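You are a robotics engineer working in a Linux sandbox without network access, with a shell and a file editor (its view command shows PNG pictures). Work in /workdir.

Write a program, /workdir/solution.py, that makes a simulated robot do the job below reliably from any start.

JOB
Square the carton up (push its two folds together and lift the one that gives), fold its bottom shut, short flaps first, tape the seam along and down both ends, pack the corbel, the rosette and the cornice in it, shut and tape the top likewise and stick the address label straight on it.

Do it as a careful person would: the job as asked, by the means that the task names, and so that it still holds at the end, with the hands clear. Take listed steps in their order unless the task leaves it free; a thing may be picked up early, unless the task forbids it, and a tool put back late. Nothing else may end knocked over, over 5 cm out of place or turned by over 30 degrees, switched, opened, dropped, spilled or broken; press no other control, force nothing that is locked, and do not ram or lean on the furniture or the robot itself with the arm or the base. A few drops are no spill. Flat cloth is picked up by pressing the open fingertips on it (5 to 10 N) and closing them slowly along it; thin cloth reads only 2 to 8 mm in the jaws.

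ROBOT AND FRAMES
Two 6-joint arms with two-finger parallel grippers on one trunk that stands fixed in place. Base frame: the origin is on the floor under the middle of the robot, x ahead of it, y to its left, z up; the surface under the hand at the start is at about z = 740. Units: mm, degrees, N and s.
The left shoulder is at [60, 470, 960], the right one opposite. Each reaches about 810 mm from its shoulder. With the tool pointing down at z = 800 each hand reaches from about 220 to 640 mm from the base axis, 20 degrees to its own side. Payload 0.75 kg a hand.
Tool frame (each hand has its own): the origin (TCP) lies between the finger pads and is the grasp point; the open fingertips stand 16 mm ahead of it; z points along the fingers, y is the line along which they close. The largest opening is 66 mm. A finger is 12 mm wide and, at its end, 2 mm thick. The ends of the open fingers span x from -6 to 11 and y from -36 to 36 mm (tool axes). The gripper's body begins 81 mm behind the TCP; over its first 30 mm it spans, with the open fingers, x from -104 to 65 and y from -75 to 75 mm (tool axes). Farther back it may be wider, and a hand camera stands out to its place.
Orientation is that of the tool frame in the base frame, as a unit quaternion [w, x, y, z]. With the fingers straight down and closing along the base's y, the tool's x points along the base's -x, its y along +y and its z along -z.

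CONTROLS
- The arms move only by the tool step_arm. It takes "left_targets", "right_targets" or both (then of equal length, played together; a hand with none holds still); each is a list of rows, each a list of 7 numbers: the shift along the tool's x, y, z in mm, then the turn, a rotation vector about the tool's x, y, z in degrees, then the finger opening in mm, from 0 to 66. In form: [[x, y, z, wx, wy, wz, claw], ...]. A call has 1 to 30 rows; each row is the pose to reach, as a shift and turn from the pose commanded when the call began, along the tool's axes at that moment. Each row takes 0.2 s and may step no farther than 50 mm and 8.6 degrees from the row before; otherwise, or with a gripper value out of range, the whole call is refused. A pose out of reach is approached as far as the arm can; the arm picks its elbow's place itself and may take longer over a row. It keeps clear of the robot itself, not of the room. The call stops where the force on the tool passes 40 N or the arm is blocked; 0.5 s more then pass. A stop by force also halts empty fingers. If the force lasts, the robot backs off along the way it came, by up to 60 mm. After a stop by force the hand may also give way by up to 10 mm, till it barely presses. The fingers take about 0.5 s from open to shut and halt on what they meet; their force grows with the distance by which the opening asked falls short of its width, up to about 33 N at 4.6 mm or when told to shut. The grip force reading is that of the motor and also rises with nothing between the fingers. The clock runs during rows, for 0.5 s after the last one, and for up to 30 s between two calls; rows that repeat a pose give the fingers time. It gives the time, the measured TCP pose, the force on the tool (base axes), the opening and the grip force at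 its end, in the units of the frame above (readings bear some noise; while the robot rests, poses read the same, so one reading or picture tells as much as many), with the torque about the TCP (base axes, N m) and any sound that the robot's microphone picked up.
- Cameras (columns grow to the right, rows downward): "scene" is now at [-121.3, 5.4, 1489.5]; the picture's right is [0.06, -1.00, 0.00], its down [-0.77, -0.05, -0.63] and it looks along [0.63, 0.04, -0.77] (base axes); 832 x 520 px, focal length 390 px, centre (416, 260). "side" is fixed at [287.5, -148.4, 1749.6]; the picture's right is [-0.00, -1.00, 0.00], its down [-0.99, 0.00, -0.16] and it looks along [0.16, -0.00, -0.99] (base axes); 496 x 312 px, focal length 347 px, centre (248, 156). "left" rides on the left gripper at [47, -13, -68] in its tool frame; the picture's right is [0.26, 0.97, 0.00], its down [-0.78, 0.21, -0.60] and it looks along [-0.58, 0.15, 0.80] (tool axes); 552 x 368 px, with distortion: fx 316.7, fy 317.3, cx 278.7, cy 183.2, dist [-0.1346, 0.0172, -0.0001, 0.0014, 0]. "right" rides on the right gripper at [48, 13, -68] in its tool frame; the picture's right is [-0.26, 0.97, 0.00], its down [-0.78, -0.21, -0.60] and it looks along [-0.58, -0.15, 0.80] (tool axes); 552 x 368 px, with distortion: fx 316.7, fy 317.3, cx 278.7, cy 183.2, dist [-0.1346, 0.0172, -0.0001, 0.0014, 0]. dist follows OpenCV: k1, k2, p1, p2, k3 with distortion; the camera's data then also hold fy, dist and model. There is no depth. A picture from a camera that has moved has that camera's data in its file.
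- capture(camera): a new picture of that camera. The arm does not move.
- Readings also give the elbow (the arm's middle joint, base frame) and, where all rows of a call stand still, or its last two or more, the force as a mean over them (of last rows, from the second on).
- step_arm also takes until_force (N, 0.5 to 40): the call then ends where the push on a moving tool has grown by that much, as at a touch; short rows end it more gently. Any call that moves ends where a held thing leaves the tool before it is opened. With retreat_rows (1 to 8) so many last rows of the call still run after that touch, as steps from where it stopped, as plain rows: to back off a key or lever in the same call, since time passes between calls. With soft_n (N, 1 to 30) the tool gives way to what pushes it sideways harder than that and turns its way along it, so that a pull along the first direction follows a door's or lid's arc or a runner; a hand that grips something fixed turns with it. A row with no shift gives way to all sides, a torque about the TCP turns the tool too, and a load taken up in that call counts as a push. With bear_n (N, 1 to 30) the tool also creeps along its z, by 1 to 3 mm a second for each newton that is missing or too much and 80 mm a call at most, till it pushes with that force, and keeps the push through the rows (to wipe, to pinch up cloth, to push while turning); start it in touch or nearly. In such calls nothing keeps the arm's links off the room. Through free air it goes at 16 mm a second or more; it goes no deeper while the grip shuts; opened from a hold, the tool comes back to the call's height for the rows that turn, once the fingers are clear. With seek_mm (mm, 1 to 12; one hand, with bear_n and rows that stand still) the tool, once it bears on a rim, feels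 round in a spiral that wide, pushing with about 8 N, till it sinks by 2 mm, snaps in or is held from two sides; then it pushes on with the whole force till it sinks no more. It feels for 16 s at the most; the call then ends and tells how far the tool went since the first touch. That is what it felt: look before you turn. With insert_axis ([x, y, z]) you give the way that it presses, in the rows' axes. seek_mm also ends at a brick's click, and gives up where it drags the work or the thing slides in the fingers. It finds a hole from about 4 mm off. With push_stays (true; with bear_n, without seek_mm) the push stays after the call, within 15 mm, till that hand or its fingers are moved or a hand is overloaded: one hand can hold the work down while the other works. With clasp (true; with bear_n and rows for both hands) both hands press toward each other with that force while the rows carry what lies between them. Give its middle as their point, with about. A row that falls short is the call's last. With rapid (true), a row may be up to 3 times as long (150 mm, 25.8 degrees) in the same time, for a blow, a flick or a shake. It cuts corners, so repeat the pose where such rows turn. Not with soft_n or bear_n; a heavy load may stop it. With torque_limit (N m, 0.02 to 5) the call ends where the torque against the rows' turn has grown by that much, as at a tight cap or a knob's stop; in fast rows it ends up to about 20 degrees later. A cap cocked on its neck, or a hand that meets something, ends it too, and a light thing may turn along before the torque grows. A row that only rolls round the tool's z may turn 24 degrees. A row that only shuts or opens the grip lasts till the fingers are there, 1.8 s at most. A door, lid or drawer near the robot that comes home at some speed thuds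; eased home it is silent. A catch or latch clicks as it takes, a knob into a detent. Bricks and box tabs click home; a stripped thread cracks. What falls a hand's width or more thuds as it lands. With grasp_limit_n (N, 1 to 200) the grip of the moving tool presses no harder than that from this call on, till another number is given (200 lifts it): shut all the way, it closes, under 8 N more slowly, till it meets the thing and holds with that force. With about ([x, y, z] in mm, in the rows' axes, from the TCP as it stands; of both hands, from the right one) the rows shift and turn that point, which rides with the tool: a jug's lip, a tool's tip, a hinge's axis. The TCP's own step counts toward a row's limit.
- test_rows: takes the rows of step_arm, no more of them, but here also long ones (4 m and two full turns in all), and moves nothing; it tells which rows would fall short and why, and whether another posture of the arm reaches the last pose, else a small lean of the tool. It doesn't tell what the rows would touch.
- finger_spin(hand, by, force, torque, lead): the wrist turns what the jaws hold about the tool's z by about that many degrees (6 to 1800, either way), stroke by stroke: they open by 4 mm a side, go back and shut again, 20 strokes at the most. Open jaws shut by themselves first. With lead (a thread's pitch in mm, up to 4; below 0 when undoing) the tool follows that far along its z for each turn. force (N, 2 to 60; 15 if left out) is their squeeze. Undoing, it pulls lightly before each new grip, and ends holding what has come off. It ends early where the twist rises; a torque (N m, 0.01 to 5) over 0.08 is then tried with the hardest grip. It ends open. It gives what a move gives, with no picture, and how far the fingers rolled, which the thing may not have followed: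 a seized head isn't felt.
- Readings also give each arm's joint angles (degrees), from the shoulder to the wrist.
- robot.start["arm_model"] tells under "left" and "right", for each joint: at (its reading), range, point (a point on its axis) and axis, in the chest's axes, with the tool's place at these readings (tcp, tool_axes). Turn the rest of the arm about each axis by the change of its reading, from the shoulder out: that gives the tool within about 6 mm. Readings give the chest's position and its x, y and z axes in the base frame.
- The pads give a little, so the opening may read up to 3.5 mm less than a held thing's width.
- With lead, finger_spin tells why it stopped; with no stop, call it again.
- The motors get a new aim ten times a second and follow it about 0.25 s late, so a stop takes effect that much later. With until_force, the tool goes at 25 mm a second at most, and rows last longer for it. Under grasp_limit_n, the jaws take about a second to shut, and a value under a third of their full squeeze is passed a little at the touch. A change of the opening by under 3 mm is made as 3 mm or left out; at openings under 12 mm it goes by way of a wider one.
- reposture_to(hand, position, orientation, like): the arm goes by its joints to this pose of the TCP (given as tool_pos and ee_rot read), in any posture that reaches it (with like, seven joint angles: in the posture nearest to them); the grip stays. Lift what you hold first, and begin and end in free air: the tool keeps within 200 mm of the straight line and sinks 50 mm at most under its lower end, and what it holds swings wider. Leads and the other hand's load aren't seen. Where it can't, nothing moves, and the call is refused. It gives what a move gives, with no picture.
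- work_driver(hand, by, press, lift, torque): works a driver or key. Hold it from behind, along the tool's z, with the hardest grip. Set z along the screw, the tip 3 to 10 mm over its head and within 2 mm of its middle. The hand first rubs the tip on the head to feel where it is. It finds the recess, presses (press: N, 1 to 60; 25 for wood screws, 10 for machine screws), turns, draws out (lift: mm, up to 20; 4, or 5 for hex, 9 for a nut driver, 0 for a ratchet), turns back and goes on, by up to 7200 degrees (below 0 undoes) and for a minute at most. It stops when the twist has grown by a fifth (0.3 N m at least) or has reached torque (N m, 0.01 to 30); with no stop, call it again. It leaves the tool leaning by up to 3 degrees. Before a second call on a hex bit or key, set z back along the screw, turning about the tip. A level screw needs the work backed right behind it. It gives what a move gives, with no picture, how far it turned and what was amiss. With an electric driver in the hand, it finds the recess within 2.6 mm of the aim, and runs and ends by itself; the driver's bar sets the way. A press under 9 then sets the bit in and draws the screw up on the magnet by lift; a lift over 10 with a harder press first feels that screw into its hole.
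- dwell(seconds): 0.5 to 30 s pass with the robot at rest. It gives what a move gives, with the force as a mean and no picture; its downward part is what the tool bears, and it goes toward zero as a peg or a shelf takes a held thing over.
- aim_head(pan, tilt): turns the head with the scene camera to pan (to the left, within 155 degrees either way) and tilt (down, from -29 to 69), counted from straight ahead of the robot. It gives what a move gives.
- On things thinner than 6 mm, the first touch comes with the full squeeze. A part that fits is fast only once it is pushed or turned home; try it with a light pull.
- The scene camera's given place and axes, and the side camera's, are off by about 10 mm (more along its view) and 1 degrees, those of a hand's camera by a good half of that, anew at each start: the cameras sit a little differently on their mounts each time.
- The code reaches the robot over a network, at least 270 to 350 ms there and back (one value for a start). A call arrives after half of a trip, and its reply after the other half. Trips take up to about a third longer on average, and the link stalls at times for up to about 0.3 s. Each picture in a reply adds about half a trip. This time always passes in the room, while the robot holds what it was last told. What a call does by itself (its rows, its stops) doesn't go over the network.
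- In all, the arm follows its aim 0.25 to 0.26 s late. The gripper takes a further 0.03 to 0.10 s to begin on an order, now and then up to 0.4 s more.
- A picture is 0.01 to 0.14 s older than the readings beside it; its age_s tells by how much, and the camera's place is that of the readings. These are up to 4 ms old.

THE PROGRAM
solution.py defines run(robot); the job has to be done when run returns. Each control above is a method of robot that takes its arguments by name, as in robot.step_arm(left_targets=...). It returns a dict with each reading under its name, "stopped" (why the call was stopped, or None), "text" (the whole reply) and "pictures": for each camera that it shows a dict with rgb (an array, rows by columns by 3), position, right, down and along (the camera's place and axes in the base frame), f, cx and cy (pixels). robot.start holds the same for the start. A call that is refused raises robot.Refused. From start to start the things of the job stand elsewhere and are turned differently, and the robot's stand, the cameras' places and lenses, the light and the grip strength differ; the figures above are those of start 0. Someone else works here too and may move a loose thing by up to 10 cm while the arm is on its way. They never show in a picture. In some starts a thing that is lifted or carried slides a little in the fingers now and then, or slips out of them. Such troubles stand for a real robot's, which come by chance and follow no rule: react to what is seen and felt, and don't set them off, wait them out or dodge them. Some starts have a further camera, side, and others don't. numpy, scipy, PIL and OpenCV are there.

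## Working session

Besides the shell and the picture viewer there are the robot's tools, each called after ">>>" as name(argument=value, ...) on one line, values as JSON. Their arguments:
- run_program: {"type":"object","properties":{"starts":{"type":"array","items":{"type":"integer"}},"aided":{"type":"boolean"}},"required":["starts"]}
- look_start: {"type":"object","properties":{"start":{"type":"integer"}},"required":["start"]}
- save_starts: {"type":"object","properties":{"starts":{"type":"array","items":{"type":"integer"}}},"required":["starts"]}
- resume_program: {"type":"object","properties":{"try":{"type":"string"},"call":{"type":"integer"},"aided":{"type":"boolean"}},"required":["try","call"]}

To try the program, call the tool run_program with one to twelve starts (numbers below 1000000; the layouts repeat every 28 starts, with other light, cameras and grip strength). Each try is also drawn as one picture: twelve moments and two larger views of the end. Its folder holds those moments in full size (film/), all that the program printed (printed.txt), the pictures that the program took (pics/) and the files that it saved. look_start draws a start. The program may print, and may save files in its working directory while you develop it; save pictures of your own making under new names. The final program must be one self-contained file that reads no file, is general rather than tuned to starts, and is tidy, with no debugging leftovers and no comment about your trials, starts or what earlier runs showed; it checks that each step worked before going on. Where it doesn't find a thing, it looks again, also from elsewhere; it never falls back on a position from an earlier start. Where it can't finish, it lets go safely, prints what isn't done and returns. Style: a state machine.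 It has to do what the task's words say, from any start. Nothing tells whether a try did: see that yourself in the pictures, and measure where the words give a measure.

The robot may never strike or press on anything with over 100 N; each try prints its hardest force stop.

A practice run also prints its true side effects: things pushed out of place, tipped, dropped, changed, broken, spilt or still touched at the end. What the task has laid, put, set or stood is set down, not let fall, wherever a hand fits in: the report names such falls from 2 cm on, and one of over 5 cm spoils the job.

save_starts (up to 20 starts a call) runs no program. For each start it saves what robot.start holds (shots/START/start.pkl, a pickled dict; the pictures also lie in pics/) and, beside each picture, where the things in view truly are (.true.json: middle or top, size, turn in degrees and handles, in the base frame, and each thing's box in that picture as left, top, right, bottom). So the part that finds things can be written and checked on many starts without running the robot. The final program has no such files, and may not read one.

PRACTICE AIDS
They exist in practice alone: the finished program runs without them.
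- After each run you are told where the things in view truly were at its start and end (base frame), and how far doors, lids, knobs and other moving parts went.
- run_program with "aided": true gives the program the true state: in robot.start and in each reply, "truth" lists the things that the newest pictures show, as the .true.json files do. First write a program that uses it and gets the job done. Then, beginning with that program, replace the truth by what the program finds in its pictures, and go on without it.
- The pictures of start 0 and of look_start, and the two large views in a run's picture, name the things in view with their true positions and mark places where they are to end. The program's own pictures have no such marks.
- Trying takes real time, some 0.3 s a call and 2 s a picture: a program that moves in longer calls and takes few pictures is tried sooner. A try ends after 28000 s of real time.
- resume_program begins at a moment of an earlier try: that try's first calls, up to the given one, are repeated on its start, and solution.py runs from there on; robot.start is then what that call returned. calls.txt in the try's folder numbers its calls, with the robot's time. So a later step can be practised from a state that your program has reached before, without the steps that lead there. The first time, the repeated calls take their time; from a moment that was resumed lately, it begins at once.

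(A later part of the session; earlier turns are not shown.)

View /workdir/tmp/m1.png

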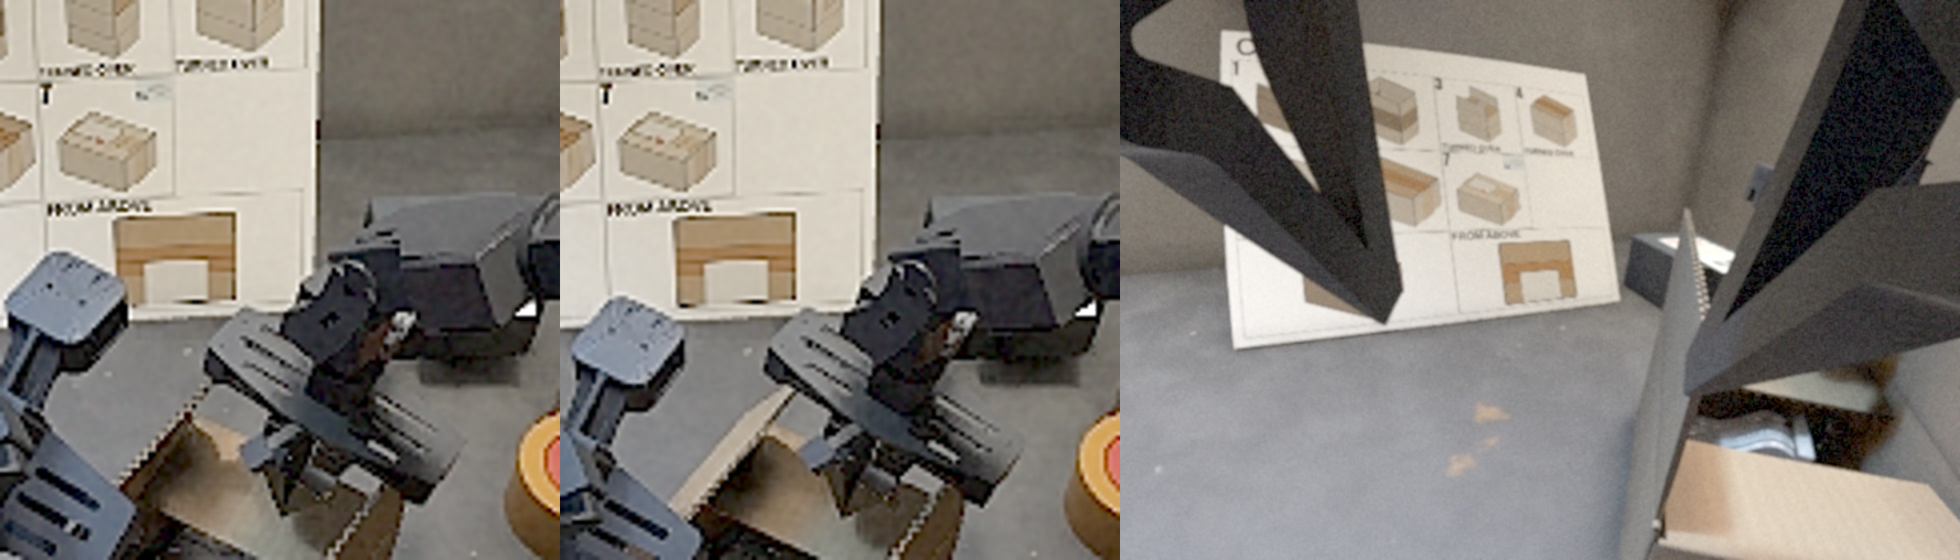

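```bash
cd /workdir && wc -l src/*.py && cat src/job3.py && cat src/job2.py
```

```text
    36 src/cam.py
   173 src/dev.py
   225 src/eyes.py
   226 src/fit.py
   357 src/job.py
   283 src/job2.py
    85 src/job3.py
   166 src/kin.py
   255 src/rig.py
    59 src/shapes.py
    80 src/space.py
   107 src/ways.py
  2052 total

    # Packing

    def pinch_wall(self):
        """Takes the nearer long wall and its upright flap between the right fingers."""
        rig = self.rig
        self.ways.transit("right", self.rim().tip(0, -76.5, 115), grip=66, within=4)
        self.eyes.align("right", "carton")
        rig.go(right=self.rim().tip(0, -76.5, 85), speed=80, within=4)
        rig.go(right=self.rim().tip(0, -76.5, -10), speed=80, grips={"right": 50}, within=3)
        rig.fingers("right", 0)

    def to_bench(self):
        self.rest("left")
        self.pinch_wall()
        self.swing_carton(self.bench(-125, -41, 51), 0)
        self.let_go("right", self.rim().tip(0, -76.5, 110), 50)
        self.see_carton()
        return "pack"

    def pack(self):
        """Takes the next piece and sets it down in the carton, the hand leaning so that it fits between the flaps."""
        rig, right = self.rig, self.right
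        if len(self.packed) == len(ITEMS):
            return "fold_top"
        name = list(ITEMS)[len(self.packed)]
        shift, lean, s, z, tilt = PACKING[name]
        grasp = self.choose_grasp(name, self.eyes.places[name], ["right"], (shift,), (lean,), lambda grasp: not grasp.tilt)
        if grasp is None:
            raise Trouble(f"the {name} is out of reach")
        if not self.take(name, grasp):
            return "pack"

        def stowing(height, short=0):
            return self.rim().tip(s - short, 46, z + height, 90, 26, 0, -tilt)
        self.ways.transit("right", stowing(190, 10), within=4)
        self.see_carton()
        rig.go(right=stowing(110, 10), speed=100, within=3)
        rig.go(right=stowing(14, 10), speed=80, within=4)
        if right.opening < WIDTH[name] - 8:
            raise Trouble(f"the {name} slipped out")
        rig.move(right=stowing(10), speed=40)
        rig.touch("right", stowing(4), -1.5 * EZ, 9)
        right.cargo, right.load = np.zeros((0, 3)), 0.0
        self.let_go("right", [stowing(40, 4), stowing(180, 10)], WIDTH[name] + 11)
        self.packed.append(name)
        return "pack"

    # Shutting the top

    def hold_far_end(self, retreat):
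        """Folds the far short flap in with the right hand, and holds it down beside the seam."""
        rig, right = self.rig, self.right

        def folding(angle, radius, off):
            inward, z = swing(angle, radius, off)
            return self.rim().tip(110 - inward, -30, z - 4, 0, 0, 0, 8)
        self.ways.transit("right", folding(0, 105, 22), grip=0, within=4)
        rig.go(right=folding(0, 56, 22), speed=80)
        for angles in ((0, 15, 30), (45, 60), (75, 90, 96)):
            c, s = cs(min(angles[-1], 90))
            right.push = 3.5 * self.rim().vector(-c, 0, -s)
            rig.move(right=[folding(angle, 46, 3) for angle in angles], speed=60)
        self.let_go("left", retreat)
        self.see_carton((95, 95, 0, 0), SHUT, (5, 3))
        rig.move(right=folding(96, 46, 3), speed=40)

    def fold_top(self):
        self.pinch_wall()
        retreat = self.crease(0, 1)
        self.let_go("right", self.rim().tip(0, -76.5, 110), 50)
        self.hold_far_end(retreat)
        self.fold_far_flap()
        self.let_go("right", [raised(self.right.want, 50), self.rim().tip(60, -40, 95)], 0)
        self.rig.go(right=self.rim().tip(60, -70, 95), grips={"right": 50}, speed=80)
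        self.fold_near_flap(self.rim())
        self.rest("right")
        self.see_carton(SHUT, SHUT, (5, 3))
        return "tape_top"

    def tape_top(self):
        self.tape()
        self.rest()
        self.see_carton(doubt=(8, 4))
        return "take_label"

    # Folding an end shut

    def rim(self):
        """Coordinates on the carton, from the level of its upper hinges."""
        return Frame(self.eyes.places["carton"], 48)

    def see_carton(self, upper=None, lower=None, doubt=(3, 2)):
        """Makes sure that the carton stands about where it was left, and with its flaps as they are meant to be."""
        eyes = self.eyes
        if upper:
            eyes.shapes["carton"] = carton(upper, lower)
        eyes.loosen("carton", lying(*doubt, 0.1))
        if not eyes.look("scene", "carton"):
            raise Trouble("the carton is not as it should be")

    def swing_carton(self, goal, by):
        """Lifts the carton a little by the wall that the right hand pinches, turns it and sets it down at goal."""
        rig, start = self.rig, Frame(self.eyes.places["carton"]).T
        hold, by = inv(start) @ self.right.want, by + wrap(heading_of(goal) - heading_of(start), 180)
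        path = [placed(*(start[:3, 3] + u * (goal - start)[:3, 3] * (1, 1, 0)), heading_of(start) + u * by) @ hold
                for u in np.linspace(0, 1, math.ceil(abs(by) / 7) + 2)]
        self.right.push = np.zeros(3)
        rig.go(right=[raised(T, 13) for T in path], speed=120, within=3)
        rig.touch("right", raised(path[-1], 2), (0, 0, -1.5))
        self.eyes.expect("carton", goal, lying(5, 3))

    def crease(self, n, squaring):
        """Folds the near short flap in with the left hand and nips it against its wall, so that it stays shut."""
        rig, left, right = self.rig, self.left, self.right

        def straddle(inward, z):
            return self.rim().tip(inward - 105, n, z, 0, 15, 90)

        def folding(angle, radius, off):
            inward, z = swing(angle, radius, off)
            return straddle(inward - 34, z - 13)
        self.ways.transit("left", folding(0, 70, 45), grip=66, within=4)
        rig.go(folding(0, 50, 28))
        for angles in ((15, 30, 45), (60, 75, 90)):
            c, s = cs(angles[-1])
            left.push, right.push = 2.5 * self.rim().vector(c, 0, -s), self.rim().vector(-squaring, 0, 0)
            rig.move([folding(angle, 46, 3) for angle in angles], right.want, speed=60)
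        left.push, right.push = -2 * EZ, np.zeros(3)
        rig.move(straddle(9, -35), right.want, speed=50)
        rig.fingers("left", 16)
        return [straddle(9, -35), straddle(9, 15), straddle(-50, 60), straddle(-75, 70)]

    def let_go(self, hand, way, opening=66):
        self.rig.arms[hand].push = np.zeros(3)
        self.rig.fingers(hand, opening)
        self.rig.move(**{hand: way}, speed=100)

    def crease_first(self):
        self.let_go("left", self.crease(-25, 2))
        self.swing_carton(self.bench(-85, -65, 124), -180)
        self.see_carton((0, 90, 0, 0), UPRIGHT)
        return "crease_second"

    def crease_second(self):
        self.let_go("left", self.crease(15, 1))
        self.swing_carton(self.bench(-125, -41, 124), 0)
        self.see_carton((90, 90, 0, 0), UPRIGHT)
        return "fold_bottom"

    def fold_far_flap(self, start=0):
        """Folds the farther long flap down with the left hand, and holds it."""
        rig, left = self.rig, self.left

        def folding(angle, radius, off):
            inward, z = swing(angle, radius, off)
            return self.rim().tip(-60, 75 - inward, z, 0, 32)
        self.ways.transit("left", self.rim().tip(-150, 125, 90, 0, 32), grip=0, within=4)
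        self.eyes.align("left", "carton")
        rig.go(folding(start, 55, 35))
        for angles in np.split(np.arange(start, 91, 15), (-4, -2)):
            c, s = cs(angles[-2] if len(angles) > 2 else angles[-1])
            left.push = 4 * self.rim().vector(0, -c, -s)
            rig.move([folding(angle, 48, 3 + 5 * cs(angle)[0]) for angle in angles], speed=60)
        left.push = -10 * EZ
        rig.move(left.want, hold=2)

    def fold_near_flap(self, rim):
        """Folds the nearer long flap down with the right hand; the left one then takes both flaps over."""
        rig, left, right = self.rig, self.left, self.right

        def folding(angle, radius, off):
            inward, z = swing(angle, radius, off)
            return rim.tip(60, inward - 50, z, -90, 0, -90)
        rig.move(right=folding(0, 52, 12), speed=80)
        for angles in ((15, 30), (45, 60), (75, 90)):
            c, s = cs(angles[-1])
            right.push = 2.8 * rim.vector(0, c, -s)
            rig.move(right=[folding(angle, 50, 3) for angle in angles], speed=60)
        right.push = -8 * EZ
        rig.move(right=right.want, hold=2)
        left.push = np.zeros(3)
        rig.move(self.rim().tip(-60, 15, 18, 0, 32), speed=60)
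        rig.go(self.rim().tip(-60, 0, 15, 0, 32), grips={"left": 56})
        rig.press("left", self.rim().tip(-60, 0, 5, 0, 32), 10)
        right.push = np.zeros(3)
        rig.go(right=shifted(right.want, rim.vector(30, 0, 60)), within=9)

    def fold_bottom(self):
        self.fold_far_flap()
        rim = self.rim()
        rim.T = shifted(rim.T, rim.vector(0, apply(inv(rim.T), tip_of(self.right.at))[1] + 76.5, 0))
        self.let_go("right", rim.tip(40, -76, 50, -90, 0, -90), 50)
        self.fold_near_flap(rim)
        self.eyes.shapes["carton"] = carton(SHUT, UPRIGHT)
        self.rest("right")
        self.see_carton(doubt=(5, 3))
        return "tape_bottom"

    # Taping

    def gun_arc(self, home):
        """The tool's poses as it tips the lying gun up about its roller: first pivoting in the fingers, then with them."""
        def poses(askew):
            place = home @ placed(*GUN_GRASP[:3, 3], askew) @ pose(-GUN_GRASP[:3, 3])
            for angle in (0, 7, 15, 23, 31, GUN_DROOP, 48, 59, 70):
                held = min(angle, GUN_DROOP)
                x, y, z = [(vec(13, 0, -29) + turn(EY, a) @ vec(-205, 32, 22))[k] for k, a in enumerate((held, held, angle))]
                yield place @ pose(vec(x, y, z + 0.15 * (angle - held)), turn(EY, angle - held) @ aim(180))
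        for askew in sorted(range(-18, 19, 2), key=abs):
            path = list(poses(askew))
            read = [self.right.as_read(T) for T in [raised(path[0], 110)] + path]
            if follow("right", read, posture("right", read[0]))[0] > 2.5:
                return path
        raise Trouble("the tape gun is out of reach")

    def take_gun(self):
        """Picks the gun up by its handle, so that it hangs from the fingers at the angle for taping."""
        rig, right, eyes = self.rig, self.right, self.eyes
        if not any(self.sight("right", "gun", lambda place: raised(self.gun_arc(Frame(place).T)[0], 110)) for _ in range(3)):
            raise Trouble("the tape gun does not stay put")
        self.gun_home = Frame(eyes.places["gun"]).T
        path = self.gun_arc(self.gun_home)
        rig.go(right=raised(path[0], 35), speed=100, grips={"right": 56})
        rig.go(right=path[0], speed=80, within=3)
        if not 17 < rig.fingers("right", 0, grasp_limit_n=16) < 30:
            raise Trouble("the grip missed the tape gun")
        eyes.forget("gun")
        right.load = 1.5
        rig.move(right=path[1:6], speed=80, hold=1)
        rig.fingers("right", 0, grasp_limit_n=200)
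        right.load, right.cargo = 3.0, apply(inv(GUN_HOLD), np.vstack([s.corners for s in GUN.solids]))
        rig.move(right=path[6:] + [raised(path[-1], 40)], speed=100)

    def see_gun(self, hold, doubt, *sources):
        """How the gun sits in the right hand."""
        eyes, right = self.eyes, self.right
        place = right.at @ inv(hold)
        spread = lever(place[:3, 3] - right.at[:3, 3]) @ along(right.at[:3, :3]) @ np.diag(doubt)
        eyes.expect("gun", place, spread @ spread.T)
        seen = [name for source in sources for name in eyes.look(source, "carton", "gun")]
        place = eyes.places["gun"]
        eyes.forget("gun")
        if "gun" not in seen:
            raise Trouble("the tape gun is not in the hand")
        return inv(place) @ right.at

    def tape(self):
        """Rolls the tape up the far end, along the seam and down the near end, and tears it off."""
        rig, left, right = self.rig, self.left, self.right

        def gun(s, z, pitch, n=0.0):
            """The roller at a point over the seam, the gun pitched from straight down toward the far end."""
            c, k = cs(pitch)
            return rim.T @ pose(vec(s, n, 3 + z), np.c_[(k, 0, -c), (c, 0, k), (0, -1, 0)]) @ hold

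        def roll(push, *stations, **options):
            right.push, rig.sounds = rim.vector(*push), []
            rig.move(right=[gun(*station) for station in stations], **options)
            DEV_gun(self, rim, hold, stations[-1])
            return rig.sounds

        def roller():
            return apply(inv(rim.T) @ right.at, right.point)

        def lay(push, start, end):
            """Rolls along a face; where that pays no tape out, again and harder."""
            for more in (1.0, 1.35, 1.7):
                roll(more * vec(*push), start, speed=40, hold=2)
                if "rip" in roll(more * vec(*push), end, speed=40):
                    return
            raise Trouble("the tape does not stick")
        self.take_gun()
        rim, hold = self.rim(), GUN_HOLD
        self.ways.transit("right", gun(150, 22, -28), within=3)
        hold = self.see_gun(hold, (4, 2, 4, 2, 6, 2), "scene", "left")
        rim, right.point = self.rim(), inv(hold)[:3, 3]
        rig.go(right=gun(140, -25, -30))
        lay((-5, 0, 0), (121, -27, -30), (121, -3, -30))
        wall = roller()[0]
        for height in range(10, 43, 8):
            roll((-5, 0, 0), (121, height, -32), speed=40, hold=1)
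            if roller()[0] < wall - 15:
                break
        else:
            raise Trouble("the roller does not come over the edge")
        roll((0, 0, 0), (86, height, -28), speed=180)
        lay((0, 0, -6), (82, 13, -24), (45, 13, -19))
        roll((0, 0, -6), (15, 13, -15), speed=50)
        left.push = np.zeros(3)
        rig.move(rim.tip(-60, 0, 25, 0, 32), speed=60)
        rig.go([rim.tip(-60, 50, 25, 0, 32), rim.tip(-55, 52, 18, -50, 55)], grips={"left": 0})
        rig.press("left", rim.tip(-55, 52, 4, -50, 55), 13)
        roll((0, 0, -6), (-90, 13, 35, 5), speed=50)
        roll((0, 0, -3), (-125, 13, 48, 5), speed=40)
        roll((0, 0, 0), (-136, -18, 56), speed=60)
        rig.settle("right", within=4, rounds=2)
        lay((10, 0, 0), (-121, -18, 56), (-121, -43, 56))
        roll((10, 0, 0), (-121, -62, 56), speed=40)
        roll((0, 0, 0), (-135, -60, 45), (-170, 10, 20), (-140, 90, 0), speed=60)
        left.push, right.point = np.zeros(3), np.zeros(3)
        rig.move(raised(left.want, 60), speed=100)
        self.put_gun_back()

    def put_gun_back(self):
        rig, right = self.rig, self.right
        self.eyes.relax("right")
        path = self.gun_arc(self.gun_home)[::-1]
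        self.ways.transit("right", raised(path[0], 40), within=4)
        rig.move(right=path[:4], speed=100)
        right.load, right.cargo = 1.5, np.zeros((0, 3))
        rig.move(right=path[4:], speed=60, hold=1, grasp_limit_n=16)
        right.load = 0.0
        rig.fingers("right", 56, grasp_limit_n=200)
        rig.go(right=raised(right.want, 110), grips={"right": 66}, within=9)
        self.eyes.expect("gun", self.gun_home, lying(8, 6))
        if not self.eyes.look("right", "gun"):
            self.find("gun")

    def tape_bottom(self):
        self.tape()
        self.rest()
        self.see_carton(doubt=(8, 4))
        return "turn_over"

    # Turning the carton over

    def turn_over(self):
        """Clasps the carton by its ends, brings it square to the robot and turns it over between the hands."""
        rig, left, right = self.rig, self.left, self.right

        def clasp(middle, heading, lean, roll=0.0, half=108.0):
            ends, half = Frame(placed(*middle, heading)), half + 5 * cs(lean)[0]
            return ends.tip(-half, 0, 0, 0, lean, roll), ends.tip(half, 0, 0, 180, lean, -roll)

        def carry(force, *stations, **options):
            way = vec(*cs(stations[-1][1]), 0)
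            left.push, right.push = force * way, -force * way
            rig.move(*zip(*[clasp(*station) for station in stations]), **options)

        def stands():
            return self.rim().point(0, 0, -51), self.rim().heading
        for hand, T in zip(SIDE, clasp(stands()[0] + 90 * EZ, stands()[1], 35, 0, 175)):
            self.ways.transit(hand, T, grip=66, within=4)
            self.eyes.align(hand, "carton")
        (start, heading), goal = stands(), vec(max(395, self.ways.edge + 85), self.lane(), TABLE + 121)
        rig.go(*clasp(start, heading, 35, 0, 125))
        carry(5, (start, heading, 35), speed=30)
        for part in np.split(np.linspace(0, 1, 13)[1:], 3):
            carry(5, *[(start + (goal - start) * u, heading + (-90 - heading) * u, 35) for u in part], speed=60)
        carry(0, (goal, -90, 35, 0, 125))
        self.eyes.expect("carton", placed(*goal[:2], TABLE + 124, -90), lying(14, 4))
        self.see_carton()
        start, heading = stands()
        rig.go(*zip(*[clasp(start + 30 * EZ, heading, lean, roll, 140) for lean, roll in
                      ((50, 0), (70, 0), (70, -45), (70, -90), (70, -135), (70, -180))]))
        rig.go(*clasp(start, heading, 70, -180, 123))
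        carry(8, (start, heading, 70, -180), speed=30)
        top, low = vec(*goal[:2], 925), vec(*goal[:2], TABLE + 53)
        carry(8, (start + 30 * EZ, heading, 70, -180), (top, -90, 90, -180), speed=80)
        carry(8, *[(top, -90, 90, roll) for roll in range(-170, 1, 10)], speed=130)
        carry(8, (top, -90, 70), (low + 15 * EZ, -90, 70), speed=80)
        carry(8, (low, -90, 70), speed=30)
        carry(0, (low + 5 * EZ, -90, 70, 0, 126), speed=60)
        rig.go(*clasp(low + 150 * EZ, -90, 60, 0, 160), within=9)
        self.eyes.expect("carton", placed(*low[:2], TABLE + 51, -90), lying(10, 4), carton(UPRIGHT, SHUT))
        self.see_carton()
        return "to_bench"
```

```bash
cd /workdir && cat src/job.py
```

```text
REST = {"left": tip((330, 400, 1030), aim(-10, 10)), "right": tip((330, -490, 1030), aim(0, 10))}
HEIGHT = {"carton": TABLE, "gun": TABLE + 29, "cornice": TABLE, "rosette": TABLE, "corbel": TABLE, "label": TABLE + 75}
SLOT = {"corbel": (0, -130), "rosette": (55, 0), "cornice": (0, 115)}
WIDTH = {"corbel": 42.0, "rosette": 52.0, "cornice": 44.0}
SHIFTS = {"corbel": (0, -14, 14, -26), "rosette": (0, -10), "cornice": (0, -18, 18, -34)}
PRESS_SPOT = {"corbel": (21, 0, 26), "rosette": (0, 0, 21), "cornice": (0, 6, 33)}
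# For packing each piece: the grasp's shift and lean, the fingertips' place along the carton and under its rim, their tilt.
PACKING = {"corbel": (24, 14, 48, -60, 14), "rosette": (21, 12, -3, -70, 0), "cornice": (37, 26, -3, -63, 0)}
LYING = pose(np.zeros(3), np.c_[-EY, EZ, -EX])
CAMERA_STAND = pose(vec(30, 0, -85))
GUN_DROOP = 38
GUN_GRASP, GUN_HOLD = pose(vec(-192, 32, -7)), pose(vec(-196, 32, -8), turn(EY, -GUN_DROOP) @ aim(180))


class Grasp:
    """A way to take a piece by its long sides: from which end, how far along it, and how askew, leant and tilted."""

    def __init__(self, hand, end, shift, askew, lean, tilt):
        self.hand, self.end, self.shift, self.askew, self.lean, self.tilt = hand, end, shift, askew, lean, tilt
        self.height = 6.0 + 32 * abs(cs(tilt)[1]) + 0.04 * lean
        self.cost = abs(askew) / 2.5 + abs(lean - 12) / 7 + abs(tilt) / 1.2 + abs(shift) / 9

    def on(self, place):
        s, n = self.shift * vec(*cs(self.end))
        return Frame(place).tip(s, n, self.height, self.end + self.askew, self.lean, 0, self.tilt)

    def holding(self, foot, heading):
        """The tool's pose with the piece standing level at foot, the fingers leaning toward heading."""
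        return Frame(placed(*foot, heading)).tip(self.shift, 0, self.height, 0, self.lean)

    def parking(self, name):
        return self.holding(vec(*SLOT[name], DECK), -90 * SIDE[self.hand])


def over_deck(arm, T):
    """A pose raised as far as the robot keeps its fingers from its own deck."""
    return raised(T, max(0.0, DECK + 8 - tip_of(arm.as_read(T))[2])) if T[0, 3] < 190 else T


class Job:
    """The state machine: each state does a step, checks it and names the next state."""

    def __init__(self, robot):
        self.rig = Rig(robot)
        self.eyes = Eyes(self.rig)
        self.ways = Ways(self.rig, self.eyes)
        self.left, self.right = self.rig.left, self.rig.right
        self.state, self.failures, self.gun_home, self.packed = "survey", {}, None, []

    def step(self):
        try:
            self.state = getattr(self, self.state)()
        except Trouble as trouble:
            self.failures[self.state] = self.failures.get(self.state, 0) + 1
            raise

    # Looking

    def rest(self, *hands):
        for hand in hands or SIDE:
            if gap(self.rig.arms[hand].want, REST[hand])[0] > 30:
                self.ways.transit(hand, REST[hand], grip=66, within=8)

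    def view_from(self, hand, point, back=190.0, height=950.0):
        """Holds a hand's camera where it overlooks a point."""
        heading = bearing(hand, point)
        radius = np.clip(np.hypot(*(point - shoulder(hand))[:2]) - back, 230, 470)
        self.ways.transit(hand, tip((*(shoulder(hand)[:2] + radius * vec(*cs(heading))), height), aim(heading, 14)), grip=66, within=8)

    def vantages(self):
        """Takes one picture of the table after another, from ever other places."""
        self.rest()
        for pan, tilt in ((-8, 53), (-25, 48), (10, 48)):
            self.rig.robot.aim_head(pan=pan, tilt=tilt)
            yield self.eyes.glance("scene")
        self.rig.robot.aim_head(pan=-8, tilt=53)
        for hand, point in (("right", (560, -450)), ("right", (480, -150)), ("left", (520, 0)), ("left", (300, 0))):
            self.view_from(hand, vec(*point, TABLE), 260, 1000)
            yield self.eyes.glance(hand)
            self.rest()

    def find(self, *names):
        missing = list(names)
        for name in names:
            self.eyes.forget(name)
        for _ in self.vantages():
            missing = [name for name in missing if not (self.eyes.search(name, HEIGHT[name])
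                                                        or name in ITEMS and self.eyes.search(name, DECK))]
            if not missing:
                return
        raise Trouble("cannot find the " + ", the ".join(missing))

    def survey(self):
        for hand in SIDE:
            if not self.eyes.calibrate(hand, Camera(self.rig.robot.start["pictures"][hand])):
                self.rest(hand)
                self.eyes.calibrate(hand, self.rig.look(hand))
        self.find(*SOUGHT)
        for hand in SIDE:
            self.view_from(hand, self.eyes.places["carton"][:3, 3])
            if "carton" not in self.eyes.look(hand, *SOUGHT):
                raise Trouble("the carton is not where it was seen")
            self.rest(hand)
        self.eyes.look("scene", *SOUGHT)
        self.ways.edge = Chart(self.eyes.view, TABLE, [ROBOT_DECK]).near_edge()
        self.ways.back = max([self.ways.edge + 465] + [self.eyes.places[name][0, 3] + 70 for name in ITEMS])
        return "clear_table"

    # Handling the pieces

    def choose_grasp(self, name, place, hands, shifts, leans, usable):
        grasps = [Grasp(*g) for g in itertools.product(hands, range(0, 360, 90 if name == "rosette" else 180), shifts,
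                                                       (0, -7, 7, -14, 14), leans, (0, -6, 6))]
        solids = self.ways.obstacles(None, name)
        for grasp in sorted(grasps, key=lambda g: g.cost):
            T, arm = grasp.on(place), self.rig.arms[grasp.hand]
            if at_ease(arm, T) and at_ease(arm, T @ CAMERA_STAND) and usable(grasp):
                poses = [T, T @ pose(-40 * EZ), T @ CAMERA_STAND]
                if self.ways.room(grasp.hand, poses, 66, solids[1:]).min() > 5 \
                        and self.ways.room(grasp.hand, [T], 66, solids[:1], False)[0] > 12:
                    return grasp
        return None

    def sight(self, hand, name, stand):
        """Brings a hand to the pose that stand gives for a thing's place, and makes sure of that place from there."""
        for _ in range(3):
            self.ways.transit(hand, stand(self.eyes.places[name]), grip=66, within=4)
            if not self.eyes.look(hand, name):
                break
            if gap(self.rig.arms[hand].at, stand(self.eyes.places[name]))[0] < 25:
                return True
        self.find(name)
        return False

    def take(self, name, grasp):
        """Picks a piece up; False if it turns out to be elsewhere."""
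        rig, hand, arm = self.rig, grasp.hand, self.rig.arms[grasp.hand]
        if not self.sight(hand, name, lambda place: grasp.on(place) @ CAMERA_STAND):
            return False
        rig.go(**{hand: grasp.on(self.eyes.places[name]) @ pose(vec(5, 0, -48))}, speed=100, within=3)
        self.eyes.look(hand, name)
        T = over_deck(arm, grasp.on(self.eyes.places[name]))
        rig.go(**{hand: T @ pose(-30 * EZ)}, speed=80, within=1)
        stop = rig.move(**{hand: T}, speed=60, hold=1, may_stop=True) or (inv(arm.at) @ T)[2, 3] > 7
        if not stop:
            rig.settle(hand, within=3, rounds=2)
        if stop or not WIDTH[name] - 6 < rig.fingers(hand, 0) < WIDTH[name] + 8:
            rig.fingers(hand, 66)
            rig.move(**{hand: arm.want @ pose(-60 * EZ)}, speed=80)
            raise Trouble(f"the grip missed the {name}")
        hold = inv(grasp.holding(np.zeros(3), grasp.end))
        arm.cargo, arm.load = apply(hold, np.vstack([s.corners for s in ITEMS[name].solids])), 1.0
        self.eyes.forget(name)
        rig.go(**{hand: lifted(arm, arm.want, 45)}, speed=100, within=9)
        return True

    def put(self, hand, T):
        """Sets what a hand holds down at T, coming from above."""
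        arm = self.rig.arms[hand]
        self.rig.go(**{hand: raised(T, 14)}, speed=90)
        self.rig.move(**{hand: over_deck(arm, T)}, speed=40, hold=1)
        arm.cargo, arm.load = np.zeros((0, 3)), 0.0
        self.rig.fingers(hand, 66)

    def park(self, name, grasp):
        hand, foot, heading = grasp.hand, vec(*SLOT[name], DECK), -90 * SIDE[grasp.hand]
        T = grasp.parking(name)
        self.ways.transit(hand, lifted(self.rig.arms[hand], T, 55), within=9)
        if self.rig.arms[hand].opening < WIDTH[name] - 8:
            raise Trouble(f"the {name} slipped out")
        self.put(hand, T)
        self.eyes.expect(name, placed(*foot, heading - grasp.end), lying(5, 4))
        self.rig.go(**{hand: [T @ pose(-50 * EZ), T @ CAMERA_STAND]}, speed=120, within=9)
        if not self.eyes.look(hand, name):
            self.find(name)

    def parking_grasp(self, name, place):
        return self.choose_grasp(name, place, SIDE, SHIFTS[name], range(2, 45, 6),
                                 lambda grasp: at_ease(self.rig.arms[grasp.hand], grasp.parking(name)))

    def draw_near(self, name):
        """Drags a piece that no grasp reaches, with the fingertips on its top, to where one does."""
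        place, solids = self.eyes.places[name], self.ways.obstacles(None, name)
        spot = apply(place, PRESS_SPOT[name])
        for lean, hand in itertools.product(range(14, 51, 6), SIDE):
            arm, stand = self.rig.arms[hand], inv(place) @ tip(spot, aim(bearing(hand, spot), lean))
            if at_ease(arm, place @ stand) and self.ways.room(hand, [place @ stand], 66, solids)[0] > 8:
                break
        else:
            raise Trouble(f"the {name} is out of reach")
        if not self.sight(hand, name, lambda place: place @ stand @ CAMERA_STAND):
            return
        place, corners = self.eyes.places[name], np.vstack([s.corners for s in ITEMS[name].solids]) + 4 * EZ

        def worth(way):
            room = clearance(np.array([apply(place, corners) + way * u for u in (0.3, 0.6, 1)]), solids[1:]).min()
            if room < 0 or not at_ease(arm, shifted(place @ stand, way)):
                return min(room, 0) - 100
            grasp = self.parking_grasp(name, shifted(place, way))
            return 0.3 * min(room, 15) - (grasp.cost if grasp else 30 + 0.1 * way[0])
        way = max((d * vec(*cs(a), 0) for d in (45, 85) for a in range(100, 261, 20)), key=worth)
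        T = place @ stand
        self.rig.go(**{hand: T @ pose(-20 * EZ)}, grips={hand: 0 if name == "corbel" else 20}, speed=100)
        self.rig.bear({hand: [T, shifted(T, way)]}, 5)
        self.eyes.expect(name, shifted(place, 0.8 * way), lying(15, 14))
        self.rig.go(**{hand: raised(arm.want, 20)}, within=9)
        self.rig.go(**{hand: arm.want @ CAMERA_STAND}, grips={hand: 66}, within=9)
        if not self.eyes.look(hand, name):
            self.find(name)

    def clear_table(self):
        """Stands the pieces on the robot's deck, out of the carton's way."""
        waiting = [name for name in ITEMS if self.eyes.places[name][2, 3] < DECK - 20]
        if not waiting:
            return "lay_out"
        grasps = {name: self.parking_grasp(name, self.eyes.places[name]) for name in waiting}
        name = min(waiting, key=lambda name: grasps[name].cost if grasps[name] else 99)
        if grasps[name] is None:
            self.rest()
            self.draw_near(name)
        else:
            self.rest(self.rig.other(grasps[name].hand).hand)
            if self.take(name, grasps[name]):
                self.park(name, grasps[name])
        return "clear_table"

    # Squaring the carton up

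    def lane(self):
        """How far to the left the carton has to be for the right hand to fit between it and the tape gun."""
        return np.clip(max(s.corners[:, 1].max() for s in GUN.at(self.eyes.places["gun"])) + 318, -125, -85)

    def lay_out(self):
        """Slides the flat carton, under the fingertips of both hands, to where there is room round it."""
        rig, eyes = self.rig, self.eyes
        self.rest()
        if "carton" not in eyes.look("scene", "carton", "gun", "label"):
            self.find("carton")
        feeder, y = FEEDER.moved(eyes.places["label"]).corners, self.lane()
        x = min(440, feeder[:, 0].min() - 138) if feeder[:, 1].max() > y - 195 else 440
        start, goal = eyes.places["carton"], placed(max(x, self.ways.edge + 90), y, TABLE, 0)
        if gap(start, goal)[0] < 18 and gap(start, goal)[1] < 6:
            return "square_up"
        middle = placed(min(start[0, 3], goal[0, 3]), y, TABLE, 0)
        places = [start] + dense([start, middle, goal], 12, 2)
        spots = {"left": vec(0, 140, 9), "right": vec(0, -110, 10.5)}
        paths = {hand: [easiest(rig.arms[hand], apply(T, spots[hand])) for T in places] for hand in SIDE}
        for hand in SIDE:
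            self.ways.transit(hand, paths[hand][0] @ pose(-20 * EZ), grip=30)
        rig.bear(paths, 6)
        rig.move(raised(self.left.want, 60), raised(self.right.want, 60))
        eyes.expect("carton", goal, lying(15, 5))
        return "lay_out"

    def square_up(self):
        """Pushes the two folds together, lifts the right one till it gives, and carries it up over its wall."""
        rig, left, right = self.rig, self.left, self.right
        stands = {"left": lambda place, n, z: Frame(place).tip(0, 183 + n, z, -90, 38, -90),
                  "right": lambda place, n, z: Frame(place).tip(0, -183.5 - n, 3 + z, 90, 40)}
        places = {}
        for hand, stand in stands.items():
            if not self.sight(hand, "carton", lambda place: stand(place, 35, 60)):
                return "lay_out"
            places[hand] = self.eyes.places["carton"]
        rig.go(*[stands[hand](places[hand], 11, 14) for hand in SIDE], grips={"left": 0, "right": 50}, speed=80)
        for hand in SIDE:
            rig.touch(hand, stands[hand](places[hand], 11, 3), (0, 0, -2), 15)
        across = Frame(places["left"]).vector(0, 1, 0)
        left.push, right.push = -4 * across - 3 * EZ, 4 * across - EZ
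        rig.move(shifted(left.want, -11 * across), shifted(right.want, 11 * across), speed=25, hold=2)
        anchor, fold, held = left.want, tip_of(right.at), right.want[:3, :3]
        span = np.linalg.norm(fold - tip_of(left.at))
        for angle, force in ((0, 6), (4, 6), (8, 6), (12, 7), (12, 10), (12, 13), (13, 16), (14, 19), (15, 22)):
            c, s = cs(angle)
            right.push = force * (c * across - s * EZ)
            left.push = -right.push - 3 * EZ
            rig.move(anchor, tip(fold + 2 * across + span * ((1 - c) * across + s * EZ) - 2 * EZ, held), speed=40, hold=2,
                     may_stop=True)
            if np.linalg.norm(tip_of(right.at) - tip_of(left.at)) < span - 9:
                break
        else:
            raise Trouble("the fold does not give")
        hinge = fold + 150 * across - 4 * EZ
        for angle in (45, 60, 75, 87):
            c, s = cs(angle)
            right.push = 5 * unit((210 + 150 * c) * across - 150 * s * EZ)
            left.push = -right.push * (1, 1, 0) - 2 * EZ
            rig.move(anchor, tip(hinge + 150 * (s * EZ - c * across), held), speed=40)
        right.push, left.push = 3 * across - 12 * EZ, np.zeros(3)
        rig.move(anchor, right.want, hold=2)
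        place = Frame(places["left"]).T
        place[:2, 3] = (tip_of(left.at) - 108 * across)[:2]
        rig.move(left=[shifted(anchor, 25 * across + 25 * EZ), shifted(anchor, 50 * across + 110 * EZ)], speed=70)
        self.eyes.expect("carton", raised(place, 76.5) @ LYING, lying(4, 2), carton(UPRIGHT, UPRIGHT, 1))
        if not self.eyes.look("scene", "carton"):
            raise Trouble("the carton has not opened")
        return "wedge"

    def wedge(self):
        """Folds the first short bottom flap part way in, so that the carton cannot fall flat again."""
        rig, place = self.rig, self.eyes.places["carton"]
        heading = heading_of(place) + 90

        def finger(angle, off):
            d, z = swing(angle, 55, off)
            return tip(apply(place, (d - 106.5, 10, 44 + z)), aim(heading - 25 + angle / 7, 72))
        fold = [finger(angle, 3) for angle in range(0, 91, 15)]
        self.ways.transit("left", raised(finger(0, 45), 50), grip=0)
        rig.go(finger(0, 25))
        self.eyes.glance("left")
        rig.move(fold, speed=60, hold=1)
        rig.move(fold[-2:1:-1] + [finger(20, 30), raised(finger(0, 45), 60)], speed=90)
        self.right.push = np.zeros(3)
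        away = Frame(place).vector(1, 0, 0)
        rig.move(right=[shifted(self.right.want, 40 * away + 20 * EZ), shifted(self.right.want, 90 * away + 90 * EZ)], speed=60)
        self.eyes.expect("carton", shifted(place, 8 * away), lying(6, 3), carton((40, 0, 0, 0), UPRIGHT, 7))
        self.rest("left")
        if not self.eyes.look("scene", "carton"):
            raise Trouble("the carton has not stayed open")
        return "stand_up"

    def bench(self, y, heading, height):
        """A place to work on the carton, swung round the left shoulder as far as the table's edge requires."""
        root = pose(shoulder("left"))
        for angle in range(15):
            place = root @ placed(0, 0, 0, angle) @ inv(root) @ placed(378, y, TABLE + height, heading)
            if place[0, 3] > self.ways.edge + 85:
                break
        return place

    def stand_up(self):
        """Pinches the wall that lies on top at its bottom flap and stands the carton on its other end."""
        rig, right = self.rig, self.right

        def pinch(place, back=0.0):
            lean = 90 - min(18.0, 0.25 * back)
            return tip(apply(place, (9, 75.5 + 0.12 * max(back - 80, 0), 36 + back)), aim(heading_of(place) + 90, lean, -90))
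        self.ways.transit("right", pinch(self.eyes.places["carton"], 120), grip=66, within=4)
        self.eyes.align("right", "carton")
        place, goal = self.eyes.places["carton"], self.bench(-85, -65, 124)
        rig.go(right=pinch(place, 105), speed=80)
        rig.go(right=[pinch(place, back) for back in (75, 50, 25, 0)], speed=80, grips={"right": 50})
        rig.fingers("right", 0)
        start, end = tip_of(right.want), apply(goal, (9, 75.5, 36))
        h0, h1 = heading_of(place) + 90, heading_of(goal) + 90
        path = [tip(start + (end - start) * u + (70 * math.sin(math.pi * u) ** 0.6 + 15 * u) * EZ,
                    aim(h0 + (h1 - h0) * u, 90 * np.clip(1.125 - u / 0.8, 0, 1), -90)) for u in np.linspace(0, 0.999, 21)[1:]]
        right.load = 0.9
        rig.go(right=path, speed=100)
        rig.touch("right", tip(end + 3 * EZ, aim(h1, 0, -90)), (0, 0, -1.5))
        right.load = 0.0
        self.eyes.expect("carton", goal, lying(6, 3))
        if not self.eyes.look("scene", "carton"):
            raise Trouble("the carton does not stand")
        return "crease_first"
```

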